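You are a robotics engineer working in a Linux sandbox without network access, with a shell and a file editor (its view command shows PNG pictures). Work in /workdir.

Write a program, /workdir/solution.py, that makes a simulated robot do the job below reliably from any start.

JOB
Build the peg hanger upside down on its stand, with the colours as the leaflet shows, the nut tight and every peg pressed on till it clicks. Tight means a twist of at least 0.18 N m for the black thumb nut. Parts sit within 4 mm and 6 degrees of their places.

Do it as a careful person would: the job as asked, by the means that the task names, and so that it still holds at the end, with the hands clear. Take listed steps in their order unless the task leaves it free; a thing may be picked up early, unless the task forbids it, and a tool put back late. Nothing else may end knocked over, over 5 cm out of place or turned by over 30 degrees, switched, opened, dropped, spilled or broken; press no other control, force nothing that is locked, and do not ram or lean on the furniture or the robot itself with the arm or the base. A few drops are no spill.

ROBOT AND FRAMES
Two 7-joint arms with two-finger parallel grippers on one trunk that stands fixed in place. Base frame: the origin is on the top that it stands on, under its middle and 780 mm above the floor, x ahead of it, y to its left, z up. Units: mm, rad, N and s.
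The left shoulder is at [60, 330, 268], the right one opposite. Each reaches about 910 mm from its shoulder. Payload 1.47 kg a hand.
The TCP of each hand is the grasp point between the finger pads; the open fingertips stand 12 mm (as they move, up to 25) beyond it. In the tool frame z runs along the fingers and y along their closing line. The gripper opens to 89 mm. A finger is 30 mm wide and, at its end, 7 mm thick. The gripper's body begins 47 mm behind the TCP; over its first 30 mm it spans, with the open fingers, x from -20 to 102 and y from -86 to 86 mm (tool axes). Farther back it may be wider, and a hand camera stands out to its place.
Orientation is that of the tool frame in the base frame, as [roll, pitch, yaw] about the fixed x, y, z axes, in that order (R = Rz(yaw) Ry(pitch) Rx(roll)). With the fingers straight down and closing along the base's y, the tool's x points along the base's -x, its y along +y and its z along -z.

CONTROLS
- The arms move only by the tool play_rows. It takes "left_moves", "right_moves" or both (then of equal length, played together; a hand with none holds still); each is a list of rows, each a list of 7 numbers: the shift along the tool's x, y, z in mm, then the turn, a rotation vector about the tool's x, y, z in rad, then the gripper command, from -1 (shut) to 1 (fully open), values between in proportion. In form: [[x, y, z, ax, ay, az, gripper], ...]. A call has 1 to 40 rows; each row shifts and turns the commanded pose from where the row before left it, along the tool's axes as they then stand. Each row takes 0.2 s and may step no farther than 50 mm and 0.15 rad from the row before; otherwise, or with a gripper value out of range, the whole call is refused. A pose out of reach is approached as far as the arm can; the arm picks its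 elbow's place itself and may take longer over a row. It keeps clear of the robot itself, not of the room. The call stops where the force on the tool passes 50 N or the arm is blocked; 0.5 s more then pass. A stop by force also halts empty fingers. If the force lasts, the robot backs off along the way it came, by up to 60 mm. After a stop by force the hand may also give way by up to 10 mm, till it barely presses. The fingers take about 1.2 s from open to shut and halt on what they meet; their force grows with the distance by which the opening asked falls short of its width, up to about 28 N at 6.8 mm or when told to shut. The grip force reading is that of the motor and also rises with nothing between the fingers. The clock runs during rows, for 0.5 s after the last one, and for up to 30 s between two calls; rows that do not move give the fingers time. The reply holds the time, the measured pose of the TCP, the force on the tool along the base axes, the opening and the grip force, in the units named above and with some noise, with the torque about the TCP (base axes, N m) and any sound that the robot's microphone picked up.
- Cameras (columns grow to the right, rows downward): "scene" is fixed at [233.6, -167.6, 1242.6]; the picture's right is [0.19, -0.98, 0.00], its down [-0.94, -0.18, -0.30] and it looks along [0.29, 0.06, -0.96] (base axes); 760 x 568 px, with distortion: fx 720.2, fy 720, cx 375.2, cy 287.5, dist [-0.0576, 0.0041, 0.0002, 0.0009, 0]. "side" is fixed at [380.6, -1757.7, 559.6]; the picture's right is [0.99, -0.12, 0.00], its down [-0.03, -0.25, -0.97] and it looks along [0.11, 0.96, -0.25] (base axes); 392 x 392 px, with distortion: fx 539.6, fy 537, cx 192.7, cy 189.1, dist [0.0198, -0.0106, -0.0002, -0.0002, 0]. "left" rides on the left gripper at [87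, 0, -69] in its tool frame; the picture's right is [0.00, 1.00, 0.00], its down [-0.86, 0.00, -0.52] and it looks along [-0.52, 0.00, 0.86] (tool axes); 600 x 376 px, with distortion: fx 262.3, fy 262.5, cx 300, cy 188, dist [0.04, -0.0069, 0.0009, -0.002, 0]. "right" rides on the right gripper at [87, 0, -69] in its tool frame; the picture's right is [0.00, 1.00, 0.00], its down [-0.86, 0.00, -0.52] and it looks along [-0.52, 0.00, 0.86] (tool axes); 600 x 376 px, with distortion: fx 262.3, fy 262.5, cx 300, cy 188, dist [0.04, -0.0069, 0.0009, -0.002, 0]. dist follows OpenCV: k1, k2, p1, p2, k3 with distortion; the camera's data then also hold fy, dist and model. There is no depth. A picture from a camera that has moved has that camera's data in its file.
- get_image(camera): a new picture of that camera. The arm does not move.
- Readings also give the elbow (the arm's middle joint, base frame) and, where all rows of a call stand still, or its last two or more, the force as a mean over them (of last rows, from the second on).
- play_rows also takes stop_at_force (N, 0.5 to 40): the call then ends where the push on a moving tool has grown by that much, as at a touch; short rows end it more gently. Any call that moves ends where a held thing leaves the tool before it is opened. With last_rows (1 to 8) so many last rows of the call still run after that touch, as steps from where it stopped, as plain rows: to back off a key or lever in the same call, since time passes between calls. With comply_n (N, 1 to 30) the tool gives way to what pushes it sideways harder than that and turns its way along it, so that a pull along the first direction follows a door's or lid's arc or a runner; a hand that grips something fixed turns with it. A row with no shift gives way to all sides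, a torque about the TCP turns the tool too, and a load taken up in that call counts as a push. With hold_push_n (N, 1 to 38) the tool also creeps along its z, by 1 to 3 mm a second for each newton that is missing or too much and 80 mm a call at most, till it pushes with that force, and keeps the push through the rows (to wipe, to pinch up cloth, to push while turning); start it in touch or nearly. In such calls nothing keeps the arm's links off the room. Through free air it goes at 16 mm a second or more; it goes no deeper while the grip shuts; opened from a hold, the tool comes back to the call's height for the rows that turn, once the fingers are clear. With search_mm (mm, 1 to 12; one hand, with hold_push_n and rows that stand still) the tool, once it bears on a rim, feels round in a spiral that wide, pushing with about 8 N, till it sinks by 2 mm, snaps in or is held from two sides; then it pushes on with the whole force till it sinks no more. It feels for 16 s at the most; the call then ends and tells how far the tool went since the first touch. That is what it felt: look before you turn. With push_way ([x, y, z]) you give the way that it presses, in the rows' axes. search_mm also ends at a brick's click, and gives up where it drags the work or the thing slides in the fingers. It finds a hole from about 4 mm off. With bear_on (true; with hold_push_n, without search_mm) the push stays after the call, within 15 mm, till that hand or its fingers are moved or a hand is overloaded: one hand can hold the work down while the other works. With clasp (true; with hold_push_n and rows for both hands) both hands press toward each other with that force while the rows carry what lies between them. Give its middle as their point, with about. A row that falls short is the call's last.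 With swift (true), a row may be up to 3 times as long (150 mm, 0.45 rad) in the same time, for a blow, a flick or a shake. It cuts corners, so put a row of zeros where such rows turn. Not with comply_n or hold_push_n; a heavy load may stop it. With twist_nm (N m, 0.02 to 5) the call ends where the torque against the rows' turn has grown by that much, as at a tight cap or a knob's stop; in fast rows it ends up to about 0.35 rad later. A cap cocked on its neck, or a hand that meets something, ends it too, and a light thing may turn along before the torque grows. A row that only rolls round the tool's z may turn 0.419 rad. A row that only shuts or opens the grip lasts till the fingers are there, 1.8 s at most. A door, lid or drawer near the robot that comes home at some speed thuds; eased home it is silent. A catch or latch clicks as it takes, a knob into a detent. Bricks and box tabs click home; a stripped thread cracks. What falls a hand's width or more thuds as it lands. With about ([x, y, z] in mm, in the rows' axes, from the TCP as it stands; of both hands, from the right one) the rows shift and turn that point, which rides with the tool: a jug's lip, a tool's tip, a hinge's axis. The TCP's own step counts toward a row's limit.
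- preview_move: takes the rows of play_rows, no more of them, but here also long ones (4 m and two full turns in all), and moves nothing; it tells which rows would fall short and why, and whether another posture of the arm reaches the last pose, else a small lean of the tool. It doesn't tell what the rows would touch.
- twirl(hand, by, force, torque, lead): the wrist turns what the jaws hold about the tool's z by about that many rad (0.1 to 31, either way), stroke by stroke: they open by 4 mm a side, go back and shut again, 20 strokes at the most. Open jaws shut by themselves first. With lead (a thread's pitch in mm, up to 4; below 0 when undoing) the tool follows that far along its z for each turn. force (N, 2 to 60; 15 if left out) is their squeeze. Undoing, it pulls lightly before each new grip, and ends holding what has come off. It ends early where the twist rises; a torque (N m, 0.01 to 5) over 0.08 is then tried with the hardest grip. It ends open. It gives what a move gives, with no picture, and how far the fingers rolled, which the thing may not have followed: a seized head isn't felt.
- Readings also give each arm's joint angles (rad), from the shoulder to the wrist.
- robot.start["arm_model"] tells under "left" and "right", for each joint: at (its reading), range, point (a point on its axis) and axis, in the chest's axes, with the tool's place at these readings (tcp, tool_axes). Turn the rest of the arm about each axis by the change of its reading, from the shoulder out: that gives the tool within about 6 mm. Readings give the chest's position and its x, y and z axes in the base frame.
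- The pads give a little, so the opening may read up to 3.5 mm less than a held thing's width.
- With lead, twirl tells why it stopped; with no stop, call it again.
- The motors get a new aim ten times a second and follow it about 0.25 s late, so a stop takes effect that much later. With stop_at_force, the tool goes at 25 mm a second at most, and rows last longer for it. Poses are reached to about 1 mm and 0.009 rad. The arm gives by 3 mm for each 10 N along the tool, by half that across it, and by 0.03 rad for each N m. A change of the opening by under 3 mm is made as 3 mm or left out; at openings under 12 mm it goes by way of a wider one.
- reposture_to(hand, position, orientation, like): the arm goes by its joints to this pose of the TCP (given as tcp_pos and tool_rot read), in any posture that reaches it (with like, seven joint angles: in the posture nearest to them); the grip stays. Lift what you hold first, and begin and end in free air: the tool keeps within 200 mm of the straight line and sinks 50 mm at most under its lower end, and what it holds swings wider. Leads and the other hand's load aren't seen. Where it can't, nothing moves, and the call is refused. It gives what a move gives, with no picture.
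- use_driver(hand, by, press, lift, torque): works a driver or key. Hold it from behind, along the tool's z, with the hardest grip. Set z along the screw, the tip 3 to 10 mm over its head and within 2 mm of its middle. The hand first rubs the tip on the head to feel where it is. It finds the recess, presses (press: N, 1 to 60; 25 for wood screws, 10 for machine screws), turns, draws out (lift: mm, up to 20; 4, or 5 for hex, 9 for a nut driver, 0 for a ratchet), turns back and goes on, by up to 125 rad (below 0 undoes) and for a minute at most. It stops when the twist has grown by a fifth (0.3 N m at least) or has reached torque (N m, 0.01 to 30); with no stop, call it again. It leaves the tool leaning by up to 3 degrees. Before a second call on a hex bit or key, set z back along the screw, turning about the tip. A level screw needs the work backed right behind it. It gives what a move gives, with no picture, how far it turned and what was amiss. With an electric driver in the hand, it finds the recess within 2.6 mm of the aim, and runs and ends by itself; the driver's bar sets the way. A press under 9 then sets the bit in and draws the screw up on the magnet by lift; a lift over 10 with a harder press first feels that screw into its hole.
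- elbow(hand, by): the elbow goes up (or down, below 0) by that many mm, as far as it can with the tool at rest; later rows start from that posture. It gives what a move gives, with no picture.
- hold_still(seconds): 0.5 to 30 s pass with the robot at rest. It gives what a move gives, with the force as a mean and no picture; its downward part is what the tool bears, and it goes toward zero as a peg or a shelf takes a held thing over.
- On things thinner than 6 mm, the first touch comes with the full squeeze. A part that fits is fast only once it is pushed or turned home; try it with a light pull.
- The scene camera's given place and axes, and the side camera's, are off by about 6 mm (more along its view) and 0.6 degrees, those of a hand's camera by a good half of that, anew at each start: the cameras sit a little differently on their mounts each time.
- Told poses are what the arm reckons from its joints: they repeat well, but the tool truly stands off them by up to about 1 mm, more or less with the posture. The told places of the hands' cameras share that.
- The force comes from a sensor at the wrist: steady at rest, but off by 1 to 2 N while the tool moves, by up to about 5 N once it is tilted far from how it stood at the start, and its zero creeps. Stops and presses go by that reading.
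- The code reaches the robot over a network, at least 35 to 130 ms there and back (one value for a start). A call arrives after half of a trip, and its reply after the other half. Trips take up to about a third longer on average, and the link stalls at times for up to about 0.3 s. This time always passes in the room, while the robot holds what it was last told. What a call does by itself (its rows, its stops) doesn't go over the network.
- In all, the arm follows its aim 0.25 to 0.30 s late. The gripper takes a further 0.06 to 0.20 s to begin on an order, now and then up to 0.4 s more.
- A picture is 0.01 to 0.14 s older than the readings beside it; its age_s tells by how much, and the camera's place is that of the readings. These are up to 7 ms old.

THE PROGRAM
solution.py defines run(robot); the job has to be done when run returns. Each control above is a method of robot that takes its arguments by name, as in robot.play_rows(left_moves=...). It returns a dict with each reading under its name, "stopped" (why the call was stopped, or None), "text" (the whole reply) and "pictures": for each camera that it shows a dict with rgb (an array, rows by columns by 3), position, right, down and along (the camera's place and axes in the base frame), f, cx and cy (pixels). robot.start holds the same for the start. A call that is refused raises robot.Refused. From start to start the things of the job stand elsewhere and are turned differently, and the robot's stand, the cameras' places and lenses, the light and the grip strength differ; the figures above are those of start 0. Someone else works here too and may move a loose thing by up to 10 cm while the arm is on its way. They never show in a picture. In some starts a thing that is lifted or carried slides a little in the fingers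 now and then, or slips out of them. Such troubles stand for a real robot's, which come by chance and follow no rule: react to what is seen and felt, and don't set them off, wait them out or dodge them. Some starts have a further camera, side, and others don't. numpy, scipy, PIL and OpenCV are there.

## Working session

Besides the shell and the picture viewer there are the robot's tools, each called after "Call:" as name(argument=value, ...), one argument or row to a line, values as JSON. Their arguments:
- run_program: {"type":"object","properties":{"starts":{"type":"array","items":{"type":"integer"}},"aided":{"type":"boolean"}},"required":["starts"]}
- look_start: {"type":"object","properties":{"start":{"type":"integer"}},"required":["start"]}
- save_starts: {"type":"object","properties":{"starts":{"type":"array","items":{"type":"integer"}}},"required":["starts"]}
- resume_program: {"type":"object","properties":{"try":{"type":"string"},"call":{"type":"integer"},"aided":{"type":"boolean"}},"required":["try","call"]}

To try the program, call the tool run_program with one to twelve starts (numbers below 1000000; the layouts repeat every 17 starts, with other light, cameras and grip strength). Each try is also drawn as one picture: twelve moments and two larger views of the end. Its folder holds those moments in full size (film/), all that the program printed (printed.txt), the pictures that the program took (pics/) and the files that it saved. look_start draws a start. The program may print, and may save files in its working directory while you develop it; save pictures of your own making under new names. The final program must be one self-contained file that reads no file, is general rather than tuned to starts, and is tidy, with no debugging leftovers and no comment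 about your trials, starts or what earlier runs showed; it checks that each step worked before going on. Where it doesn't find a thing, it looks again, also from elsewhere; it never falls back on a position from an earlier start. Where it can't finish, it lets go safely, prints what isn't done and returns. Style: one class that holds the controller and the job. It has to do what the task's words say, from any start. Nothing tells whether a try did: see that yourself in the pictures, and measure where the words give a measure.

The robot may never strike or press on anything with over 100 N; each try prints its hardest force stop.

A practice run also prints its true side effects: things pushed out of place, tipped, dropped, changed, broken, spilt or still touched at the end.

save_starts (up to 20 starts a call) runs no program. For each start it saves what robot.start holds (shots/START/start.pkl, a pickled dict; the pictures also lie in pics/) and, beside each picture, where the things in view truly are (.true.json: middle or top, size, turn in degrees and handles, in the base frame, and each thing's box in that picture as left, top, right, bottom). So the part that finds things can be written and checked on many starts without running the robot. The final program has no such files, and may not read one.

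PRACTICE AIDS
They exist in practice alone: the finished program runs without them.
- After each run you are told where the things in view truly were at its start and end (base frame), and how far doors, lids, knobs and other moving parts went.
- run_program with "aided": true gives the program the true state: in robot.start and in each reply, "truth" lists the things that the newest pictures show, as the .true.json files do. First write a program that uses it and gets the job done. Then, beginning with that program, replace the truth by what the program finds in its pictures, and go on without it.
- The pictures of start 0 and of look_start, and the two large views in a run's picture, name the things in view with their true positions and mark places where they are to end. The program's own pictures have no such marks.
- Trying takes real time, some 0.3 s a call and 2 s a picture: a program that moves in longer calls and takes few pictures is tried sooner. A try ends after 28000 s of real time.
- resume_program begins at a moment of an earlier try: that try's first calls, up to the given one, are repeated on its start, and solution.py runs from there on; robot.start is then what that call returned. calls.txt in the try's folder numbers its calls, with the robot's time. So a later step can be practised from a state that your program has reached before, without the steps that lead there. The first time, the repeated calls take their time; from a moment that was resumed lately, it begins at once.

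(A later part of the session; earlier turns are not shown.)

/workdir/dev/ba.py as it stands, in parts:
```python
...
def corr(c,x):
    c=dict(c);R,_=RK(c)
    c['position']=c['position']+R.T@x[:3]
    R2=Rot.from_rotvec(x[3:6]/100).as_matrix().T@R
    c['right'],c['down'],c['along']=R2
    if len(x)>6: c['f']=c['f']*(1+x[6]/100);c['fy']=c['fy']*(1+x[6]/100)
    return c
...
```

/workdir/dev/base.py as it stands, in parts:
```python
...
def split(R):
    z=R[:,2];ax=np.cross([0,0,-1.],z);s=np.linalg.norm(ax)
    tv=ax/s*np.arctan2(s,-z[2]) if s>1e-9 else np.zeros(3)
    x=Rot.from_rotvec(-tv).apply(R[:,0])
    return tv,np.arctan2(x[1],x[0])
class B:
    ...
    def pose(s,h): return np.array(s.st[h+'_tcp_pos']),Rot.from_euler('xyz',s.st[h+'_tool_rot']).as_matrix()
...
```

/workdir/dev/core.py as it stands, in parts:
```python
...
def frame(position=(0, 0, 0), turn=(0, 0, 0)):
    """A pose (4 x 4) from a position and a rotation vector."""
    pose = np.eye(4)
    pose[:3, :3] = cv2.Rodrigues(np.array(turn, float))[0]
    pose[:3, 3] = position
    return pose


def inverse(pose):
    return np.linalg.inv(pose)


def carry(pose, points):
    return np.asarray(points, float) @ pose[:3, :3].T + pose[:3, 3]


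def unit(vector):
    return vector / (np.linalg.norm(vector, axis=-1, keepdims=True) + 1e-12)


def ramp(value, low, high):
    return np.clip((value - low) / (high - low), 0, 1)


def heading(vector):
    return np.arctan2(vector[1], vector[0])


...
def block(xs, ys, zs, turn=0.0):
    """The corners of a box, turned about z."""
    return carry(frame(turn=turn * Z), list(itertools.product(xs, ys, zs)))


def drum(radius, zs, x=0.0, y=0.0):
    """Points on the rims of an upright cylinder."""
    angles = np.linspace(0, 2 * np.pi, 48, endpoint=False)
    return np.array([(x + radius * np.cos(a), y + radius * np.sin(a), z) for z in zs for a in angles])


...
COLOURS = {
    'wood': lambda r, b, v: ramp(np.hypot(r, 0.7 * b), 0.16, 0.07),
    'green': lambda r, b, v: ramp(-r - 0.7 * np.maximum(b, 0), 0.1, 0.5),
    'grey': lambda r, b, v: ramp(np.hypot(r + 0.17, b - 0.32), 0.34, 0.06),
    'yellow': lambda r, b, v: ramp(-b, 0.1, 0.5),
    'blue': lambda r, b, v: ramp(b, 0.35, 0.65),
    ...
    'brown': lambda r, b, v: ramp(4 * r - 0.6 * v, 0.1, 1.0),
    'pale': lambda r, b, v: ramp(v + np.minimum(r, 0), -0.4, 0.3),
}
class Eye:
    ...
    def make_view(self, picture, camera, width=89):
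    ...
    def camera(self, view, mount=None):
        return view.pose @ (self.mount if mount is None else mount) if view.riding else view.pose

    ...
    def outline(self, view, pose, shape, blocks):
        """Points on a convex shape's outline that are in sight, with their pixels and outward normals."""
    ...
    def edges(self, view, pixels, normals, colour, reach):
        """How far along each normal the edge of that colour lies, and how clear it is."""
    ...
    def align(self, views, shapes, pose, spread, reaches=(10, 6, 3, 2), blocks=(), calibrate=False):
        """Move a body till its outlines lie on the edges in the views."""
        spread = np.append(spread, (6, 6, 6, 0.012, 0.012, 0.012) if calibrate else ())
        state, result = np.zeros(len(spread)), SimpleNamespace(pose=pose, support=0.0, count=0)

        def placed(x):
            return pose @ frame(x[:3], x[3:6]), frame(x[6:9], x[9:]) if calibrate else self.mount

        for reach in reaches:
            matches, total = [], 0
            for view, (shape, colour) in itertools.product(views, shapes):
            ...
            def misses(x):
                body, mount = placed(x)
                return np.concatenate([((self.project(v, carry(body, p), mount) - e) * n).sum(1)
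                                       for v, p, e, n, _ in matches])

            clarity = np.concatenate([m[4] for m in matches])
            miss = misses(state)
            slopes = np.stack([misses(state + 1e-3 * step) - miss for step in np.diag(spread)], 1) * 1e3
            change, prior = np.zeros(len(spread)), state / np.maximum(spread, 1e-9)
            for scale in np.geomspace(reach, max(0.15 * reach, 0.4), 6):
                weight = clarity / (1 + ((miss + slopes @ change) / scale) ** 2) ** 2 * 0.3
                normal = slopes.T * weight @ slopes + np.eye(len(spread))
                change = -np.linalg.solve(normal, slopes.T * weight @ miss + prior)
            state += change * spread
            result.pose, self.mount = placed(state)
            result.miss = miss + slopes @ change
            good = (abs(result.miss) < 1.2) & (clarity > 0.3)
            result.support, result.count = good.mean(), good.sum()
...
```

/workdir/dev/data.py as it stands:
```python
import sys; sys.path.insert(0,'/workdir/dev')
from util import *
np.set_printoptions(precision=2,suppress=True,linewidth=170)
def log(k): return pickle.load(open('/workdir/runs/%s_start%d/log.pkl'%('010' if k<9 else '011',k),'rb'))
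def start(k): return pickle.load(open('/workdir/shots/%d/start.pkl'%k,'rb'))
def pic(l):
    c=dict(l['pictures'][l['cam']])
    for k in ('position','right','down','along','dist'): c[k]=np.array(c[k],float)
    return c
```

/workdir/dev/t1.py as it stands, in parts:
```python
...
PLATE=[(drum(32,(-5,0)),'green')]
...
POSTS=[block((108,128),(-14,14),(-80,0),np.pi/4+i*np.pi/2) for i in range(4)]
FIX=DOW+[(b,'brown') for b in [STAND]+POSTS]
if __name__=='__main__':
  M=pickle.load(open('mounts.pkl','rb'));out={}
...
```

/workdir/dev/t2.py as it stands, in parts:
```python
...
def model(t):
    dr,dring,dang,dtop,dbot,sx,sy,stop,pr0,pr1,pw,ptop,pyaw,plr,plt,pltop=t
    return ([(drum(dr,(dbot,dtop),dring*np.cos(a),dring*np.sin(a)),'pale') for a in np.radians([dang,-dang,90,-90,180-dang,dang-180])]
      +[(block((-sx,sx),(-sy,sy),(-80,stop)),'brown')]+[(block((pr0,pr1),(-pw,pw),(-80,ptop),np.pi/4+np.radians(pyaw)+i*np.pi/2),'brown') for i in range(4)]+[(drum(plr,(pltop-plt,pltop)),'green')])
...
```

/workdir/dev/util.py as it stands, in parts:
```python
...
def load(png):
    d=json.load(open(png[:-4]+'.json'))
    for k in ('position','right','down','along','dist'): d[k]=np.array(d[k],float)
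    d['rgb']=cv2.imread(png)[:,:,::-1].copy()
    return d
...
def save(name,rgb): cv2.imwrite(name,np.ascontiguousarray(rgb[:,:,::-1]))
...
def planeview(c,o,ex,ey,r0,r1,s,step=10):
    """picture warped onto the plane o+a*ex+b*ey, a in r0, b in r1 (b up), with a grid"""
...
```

View /workdir/pics/c2_i.png

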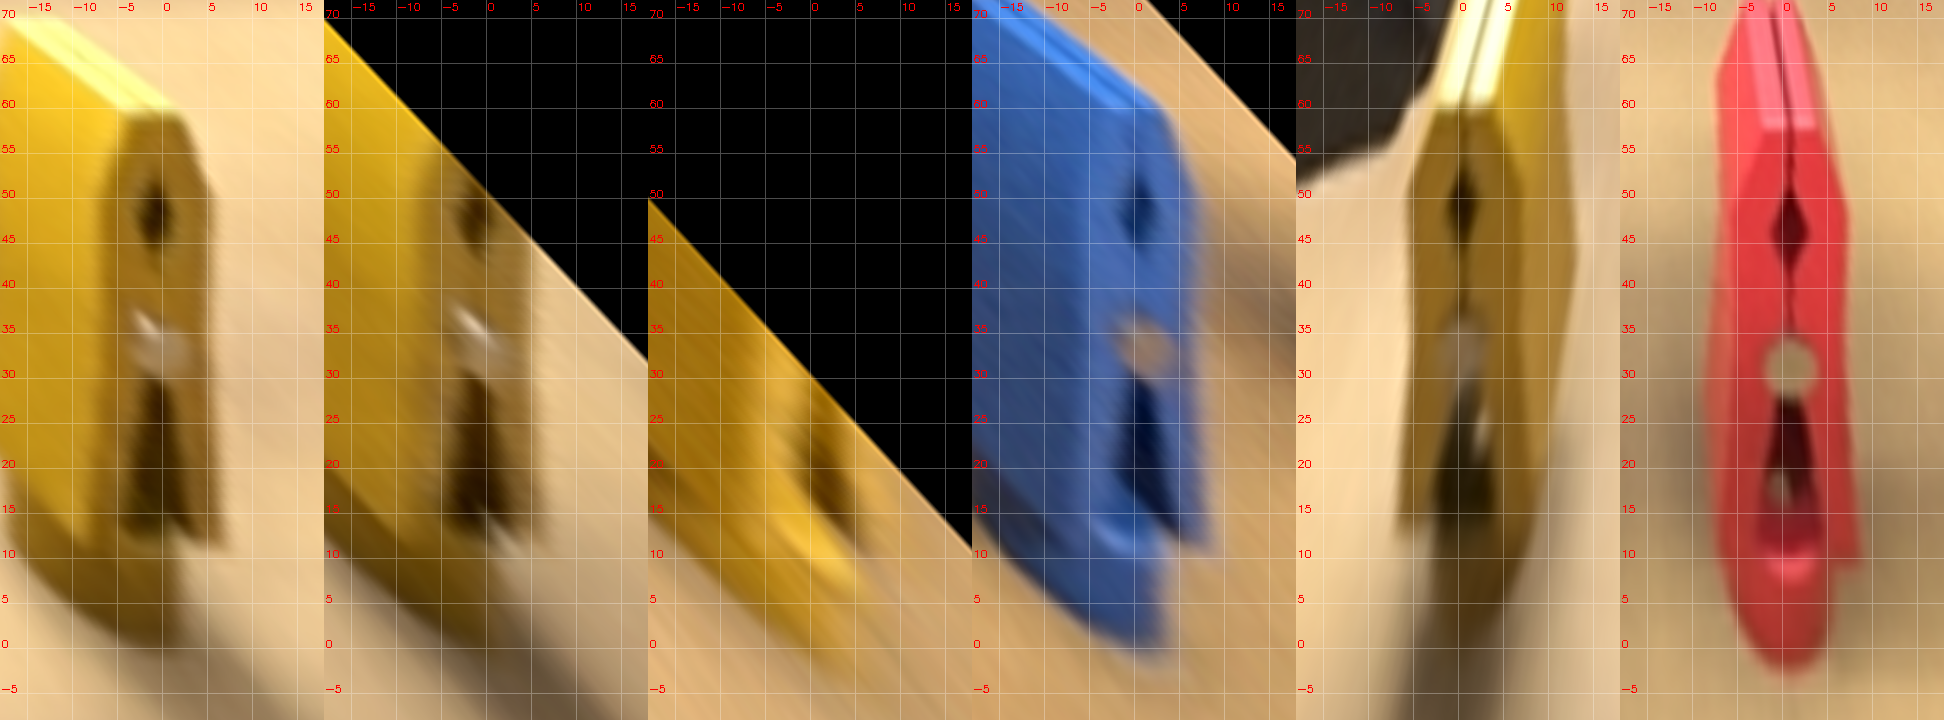

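```bash
cd /workdir/dev; python - <<'E'
from t1 import *
from ba import corr
M=pickle.load(open('mounts.pkl','rb'));F=pickle.load(open('fix.pkl','rb'))
L=pickle.load(open('/workdir/runs/008_start9/log.pkl','rb'))
ARM=[(block((-67.5,67.5),(-7,7),(0,12)),'grey')]
e=Eye();e.make_view(pic(log(9)[2]),'right');e.mount=frame(M[9][:3],M[9][3:]/100)
ims=[]
for i in (0,6,12):
    l=L[i];v=e.make_view(pic(l),'right',l['right_grip_width']);t=min([t for t in l['truth'] if 'arm' in t['name']],key=lambda t:np.linalg.norm(np.array(t['centre'])-l['right_tcp_pos']))
    r=e.align([v],ARM,frame((*t['centre'][:2],8.3),np.radians(t['yaw'])*Z),(5,5,0,0,0,.1));print(t,r.pose[:3,3],r.support,r.doubt)
    ims.append(planeview(corr(pic(l),M[9]),carry(r.pose,[0,0,12]),r.pose[:3,0],r.pose[:3,1],(-75,75),(-12,12),12,5))
for k,i in((4,4),(7,7)):
    l=log(k)[i];e=Eye();v=e.make_view(pic(l),'right');e.mount=frame(M[k][:3],M[k][3:]/100)
    r=e.align([v],[(drum(32,(-8,0)),'green')],F[k][1]@frame((0,0,1.5),np.pi/4*Z),(3,3,0,0,0,0))
    ims.append(np.hstack([planeview(corr(pic(l),M[k]),carry(r.pose,[0,0,z]),r.pose[:3,0],r.pose[:3,1],(-37.5,37.5),(-14,14),12,5) for z in (0,5)]))
save('../pics/c2_j.png',np.vstack(ims))
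E
```

```text
{'name': 'grey hanger arm', 'centre': [410.0, -307.0, 19.0], 'size': [135.0, 14.0, 20.0], 'yaw': 88.0, 'tilt': 0, 'foot_top_z': [9.0, 29.0]} [ 409.75 -303.82    8.3 ] 0.7832167832167832 [0.35 0.13 0.   0.   0.   0.  ]
{'name': 'grey hanger arm', 'centre': [403.0, -131.0, 19.0], 'size': [135.0, 14.0, 20.0], 'yaw': -63.0, 'tilt': 0, 'foot_top_z': [9.0, 29.0]} [ 403.1  -132.32    8.3 ] 0.6071428571428571 [0.39 0.23 0.   0.   0.   0.01]
{'name': 'grey hanger arm', 'centre': [247.0, -303.0, 19.0], 'size': [135.0, 14.0, 20.0], 'yaw': -62.0, 'tilt': 0, 'foot_top_z': [9.0, 29.0]} [ 247.64 -304.32    8.3 ] 0.6853146853146853 [0.37 0.19 0.   0.   0.   0.01]
```

View /workdir/pics/c2_j.png

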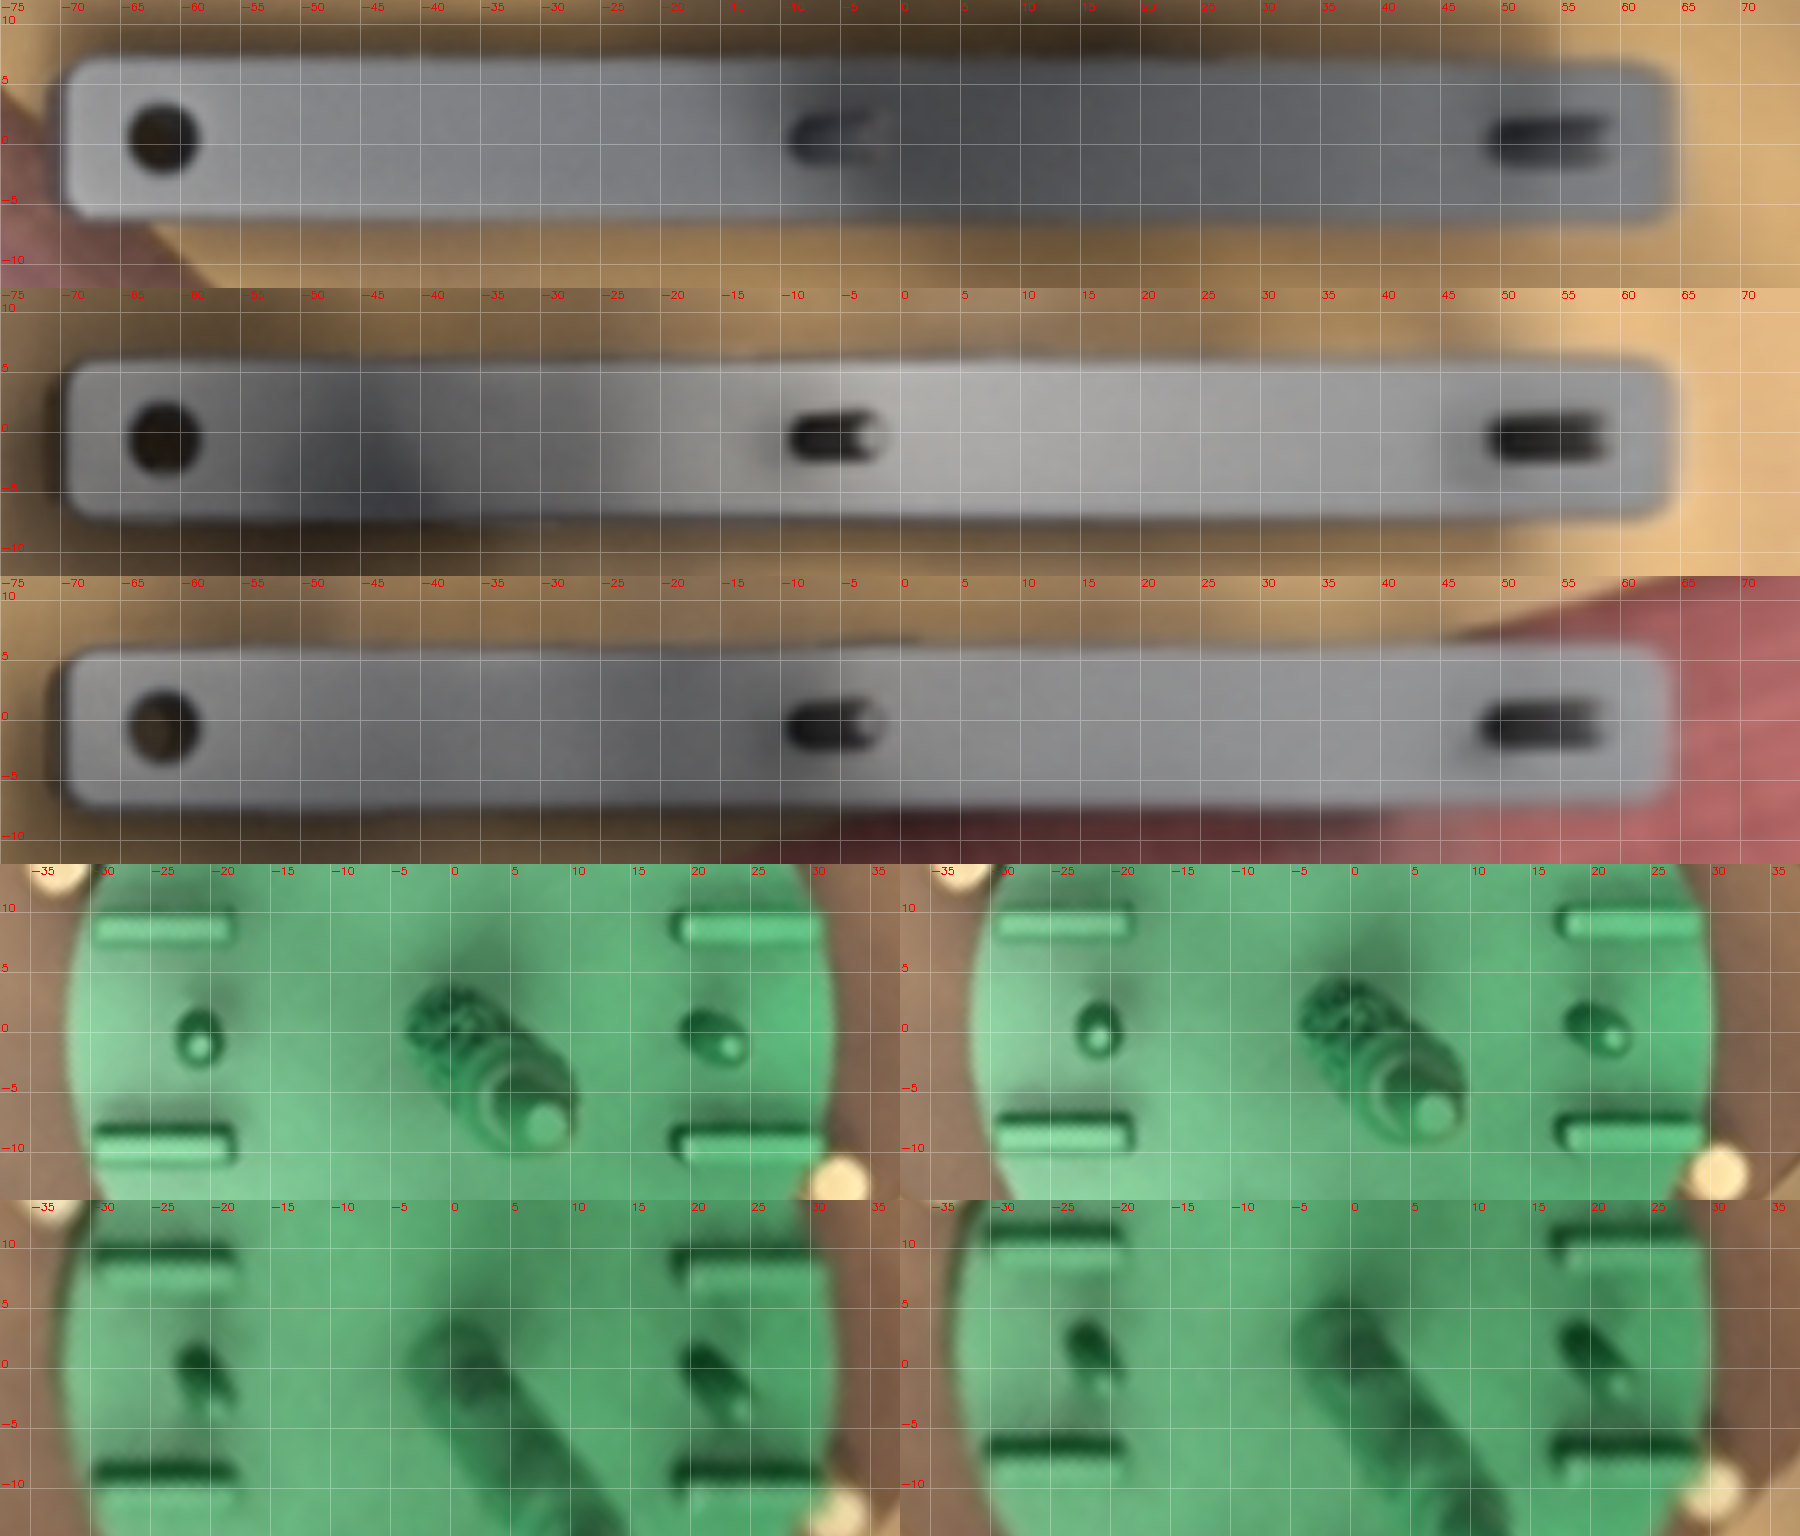

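```bash
cd /workdir/dev; python - <<'E'
s=open('core.py').read()
s=s.replace("""    'pale': lambda""","""    'lit grey': lambda r, b, v: peak(COLOURS['grey'](r, b, v) * np.exp(v)),
    'light': lambda r, b, v: ramp(v - v.max(1, keepdims=True), -0.5, 0),
    'dark': lambda r, b, v: ramp(v - v.min(1, keepdims=True), 0.7, 0),
    'pale': lambda""")
s=s.replace("def heading(","def peak(values):\n    return values / (values.max(1, keepdims=True) + 0.03)\n\n\ndef heading(")
s=s.replace("spread = np.append(spread, (6, 6, 6, 0.012, 0.012, 0.012) if calibrate else ())","spread = np.concatenate([spread, (6, 6, 6, 0.012, 0.012, 0.012) if calibrate else (), [0.4]])")
s=s.replace("frame(x[6:9], x[9:])","frame(x[6:9], x[9:12])")
s=s.replace("for v, p, e, n, _ in matches])","for v, p, e, n, _ in matches]) + x[-1]")
s=s.replace("max(0.15 * reach, 0.4)","max(0.2 * reach, 0.8)")
open('core.py','w').write(s)
E
cat > t3.py <<'E'
from t1 import *
def parfit(names,th0,model,items,free,its=2,reach=2):
    """items: (eye,views,pose,blocks)"""
    n=len(th0);m=len(free);x=np.r_[th0,np.zeros(m*len(items))]
    def pose(x,j):
        q=np.zeros(6);q[free]=x[n+m*j:n+m*j+m];return items[j][2]@frame(q[:3],q[3:]/100)
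    for it in range(its):
        D=[];S=model(x[:n])
        for j,(e,Vs,_,bl) in enumerate(items):
            for v in Vs:
                for i,(s,c) in enumerate(S):
                    l=e.outline(v,pose(x,j),s,bl)
                    if l:
                        o,sc=e.edges(v,l[1],l[2],c,reach);ok=sc>.3
                        if ok.sum()<3: continue
                        px=(l[1]+l[2]*o[:,None])[ok]
                        K=np.array([[v.focus[0],0,v.centre[0]],[0,v.focus[1],v.centre[1]],[0,0,1]])
                        D.append((j,inverse(e.camera(v)),i,cv2.undistortPoints(px.reshape(-1,1,2),K,np.array(v.dist)).reshape(-1,2)*262))
        def res(x):
            S=model(x[:n]);o=[];PP=[pose(x,j) for j in range(len(items))]
            for j,ci,i,px in D:
                loc=carry(ci@PP[j],S[i][0]);f=loc[:,:2]/loc[:,2:]*262
                r=f[cv2.convexHull(f.astype(np.float32),returnPoints=False)[:,0]];t=unit(np.roll(r,-1,0)-r);nn=t[:,::-1]*(1,-1)
                o.append((px@nn.T-(r*nn).sum(1)).max(1))
            return np.concatenate(o)
        J=np.concatenate([np.full(len(d[3]),d[0]) for d in D]);I=np.concatenate([np.full(len(d[3]),d[2]) for d in D])
        for gn in range(3):
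            r=res(x);A=np.zeros((len(r),n+m),np.float32)
            for p in range(n+m):
                dx=np.zeros_like(x)
                if p<n: dx[p]=.02
                else: dx[p::m]=.02
                A[:,p]=(res(x+dx)-r)/.02
            w=1/(1+(r/.8)**2)**2;Hs=np.eye(len(x))*.3;g=np.zeros(len(x))
            for j in range(len(items)):
                q=J==j;idx=np.r_[np.arange(n),n+m*j+np.arange(m)];Hs[np.ix_(idx,idx)]+=A[q].T*w[q]@A[q];g[idx]+=A[q].T*w[q]@r[q]
            x-=np.linalg.solve(Hs,g)
        print(dict(zip(names.split(),x[:n].round(2).tolist())),[(float(np.median(abs(r[I==i])).round(2)),int((I==i).sum())) for i in range(len(S))])
    return x[:n],[pose(x,j) for j in range(len(items))]
DOW=[(drum(2.4,(-5,-2),35.8*np.cos(a),35.8*np.sin(a)),'pale') for a in np.radians([22.5,-22.5,90,-90,157.5,-157.5])]
STAND=block((-40,40),(-40,40),(-80,-8));FIX=DOW+[(b,'brown') for b in [STAND]+POSTS];PLATE=[(drum(32,(-8,0)),'green')]
def calibrated(k):
    L=log(k);e=Eye();Vs=[e.make_view(pic(l),'right') for l in L if l['cam']=='right']
    r=e.align(Vs[3:10],PLATE,frame((495,-30,89),np.pi/4*Z),(20,20,1,0,0,0),(40,20,8,3),calibrate=True)
    r=e.align(Vs[1:10],FIX,r.pose,(20,20,5,0,0,.1),(8,5,3,2,2),calibrate=True)
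    T=list({(t['name'],tuple(t['centre'])):t for l in L for t in l['truth']}.values())
    return e,Vs,r.pose,T
if __name__=='__main__':
    A=[];Hb=[];N=[];D=[]
    for k in range(0,17,2):
        e,Vs,P,T=calibrated(k);bl=[carry(P,b) for b in [STAND]+POSTS]
        Hb.append((e,[Vs[i] for i in (3,4,5,7,9)],P@frame((.25,-.25,0),np.pi/4*Z),()))
        for t in T:
            if t['tilt']>1: continue
            c=np.array(t['centre']);near=[v for v in Vs if np.linalg.norm(v.pose[:3,3]-c)<290]
            p=frame((*c[:2],P[2,3]-80),np.radians(t['yaw'])*Z)
            if 'arm' in t['name']: A.append((e,near,e.align(near,[(block((-67.5,67.5),(-6.8,6.8),(12,12.01)),'lit grey'),(drum(3.1,(12,),-59.5),'dark')],p,(3,3,1,0,0,.03),(5,3,2),bl).pose,bl))
            if 'nut' in t['name']: N.append((e,near,p,bl))
            if 'disc' in t['name']: D.append((e,near,p,bl))
    print('arm');_,P2=parfit('hl hw hx hr s1 s2 sr sh',[67.3,6.8,-59.5,3.1,-4.5,54,2.2,8],lambda t:[(block((-t[0],t[0]),(-t[1],t[1]),(12,12.01)),'lit grey'),(drum(t[3],(12,),t[2]),'dark'),(drum(t[6],(12,12+t[7]),t[4]),'dark'),(drum(t[6],(12,12+t[7]),t[5]),'dark')],A,[0,1,2,5],3)
    print('z',np.array([p[2,3]-a[2][2,3] for p,a in zip(P2,A)]).round(1))
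    print('ribs');_,P2=parfit('r0 r1 y0 y1 h',[18.5,30,8,10,4],lambda t:[(block((t[0],t[1]),(s*t[2],s*t[3]),(t[4],t[4]+.01),i*np.pi/2),'light') for i in range(4) for s in (1,-1)]+PLATE,Hb,[0,1,2,5],3)
    print([round(np.degrees(heading(p[:,0])),2) for p in P2],np.array([p[2,3]-a[2][2,3] for p,a in zip(P2,Hb)]))
    print('pins');parfit('r pr pt h',[21,2.2,1,8],lambda t:[(carry(frame(turn=i*np.pi/2*Z),np.r_[drum(t[1],(0,t[3]*.6),t[0]),drum(t[2],(t[3],),t[0])]),'dark') for i in range(4)]+PLATE,Hb,[0,1,2,5],2)
    print('nut');parfit('r h hr',[14,13,4],lambda t:[(drum(t[0],(0,t[1])),'grey'),(drum(t[2],(t[1],)),'dark')],N,[0,1],2,3)
    print('disc');parfit('r h hr',[28,8,4.5],lambda t:[(drum(t[0],(0,t[1])),'green'),(drum(t[2],(t[1],)),'dark')],D,[0,1],2,3)
E
time python t3.py
```

```text
Traceback (most recent call last):
  File "/workdir/dev/t3.py", line 54, in <module>
    if t['tilt']>1: continue
       ~^^^^^^^^
KeyError: 'tilt'

real	0m1.153s
user	0m1.233s
sys	0m0.116s
```

```bash
cd /workdir/dev; sed -i "s/if t\['tilt'\]>1/if t.get('tilt',9)>1/" t3.py; time python t3.py
```

```text
arm
{'hl': 67.06, 'hw': 6.58, 'hx': -59.02, 'hr': 3.0, 's1': -5.03, 's2': 53.06, 'sr': 2.18, 'sh': 6.69} [(0.25, 18169), (0.19, 1257), (0.26, 968), (0.31, 921)]
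{'hl': 67.05, 'hw': 6.56, 'hx': -58.98, 'hr': 2.99, 's1': -5.05, 's2': 52.98, 'sr': 2.18, 'sh': 6.34} [(0.25, 18107), (0.18, 1223), (0.27, 1059), (0.27, 1019)]
{'hl': 67.05, 'hw': 6.56, 'hx': -58.98, 'hr': 2.99, 's1': -5.05, 's2': 52.98, 'sr': 2.18, 'sh': 6.02} [(0.25, 18101), (0.19, 1222), (0.28, 1071), (0.27, 1012)]
z [ 0.1 -0.  -0.1  0.   0.1 -0.   0.   0.  -0.2  0.   0.   0.   0.   0.  -0.  -0.1 -0.1 -0.   0.  -0.   0.1 -0.   0.   0.2  0.1 -0.   0.   0.   0.1  0.1  0.1  0.  -0.
 -0.1 -0.   0. ]
ribs
{'r0': 18.57, 'r1': 29.88, 'y0': 8.01, 'y1': 10.02, 'h': 4.2} [(0.28, 522), (0.33, 274), (0.3, 470), (0.36, 423), (0.22, 468), (0.25, 417), (0.33, 242), (0.32, 487), (0.35, 4940)]
{'r0': 18.54, 'r1': 29.76, 'y0': 8.01, 'y1': 10.02, 'h': 4.24} [(0.27, 529), (0.34, 272), (0.25, 467), (0.33, 427), (0.18, 464), (0.2, 412), (0.37, 241), (0.29, 496), (0.38, 4965)]
{'r0': 18.54, 'r1': 29.74, 'y0': 8.01, 'y1': 10.02, 'h': 4.24} [(0.26, 530), (0.33, 273), (0.25, 465), (0.31, 424), (0.18, 462), (0.2, 410), (0.39, 238), (0.29, 492), (0.38, 4966)]
[np.float64(89.68), np.float64(89.63), np.float64(89.77), np.float64(89.77), np.float64(89.82), np.float64(89.82), np.float64(89.73), np.float64(89.85), np.float64(89.84)] [0.42 0.54 0.64 0.56 0.43 0.25 0.62 0.57 0.7 ]
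pins
{'r': 20.93, 'pr': 2.03, 'pt': -0.13, 'h': 10.39} [(0.25, 389), (0.24, 415), (0.22, 424), (0.23, 406), (0.34, 4940)]
{'r': 20.93, 'pr': 2.03, 'pt': -0.01, 'h': 10.93} [(0.22, 382), (0.2, 401), (0.19, 404), (0.23, 414), (0.34, 4967)]
nut
{'r': 14.11, 'h': 12.93, 'hr': 4.23} [(0.44, 1031), (0.35, 312)]
{'r': 14.2, 'h': 12.89, 'hr': 4.3} [(0.32, 1044), (0.25, 328)]
disc
{'r': 27.77, 'h': 7.83, 'hr': 4.99} [(0.31, 2598), (0.58, 386)]
{'r': 27.73, 'h': 7.83, 'hr': 5.2} [(0.29, 2583), (0.55, 429)]
real	0m14.961s
user	0m14.572s
sys	0m0.564s
```

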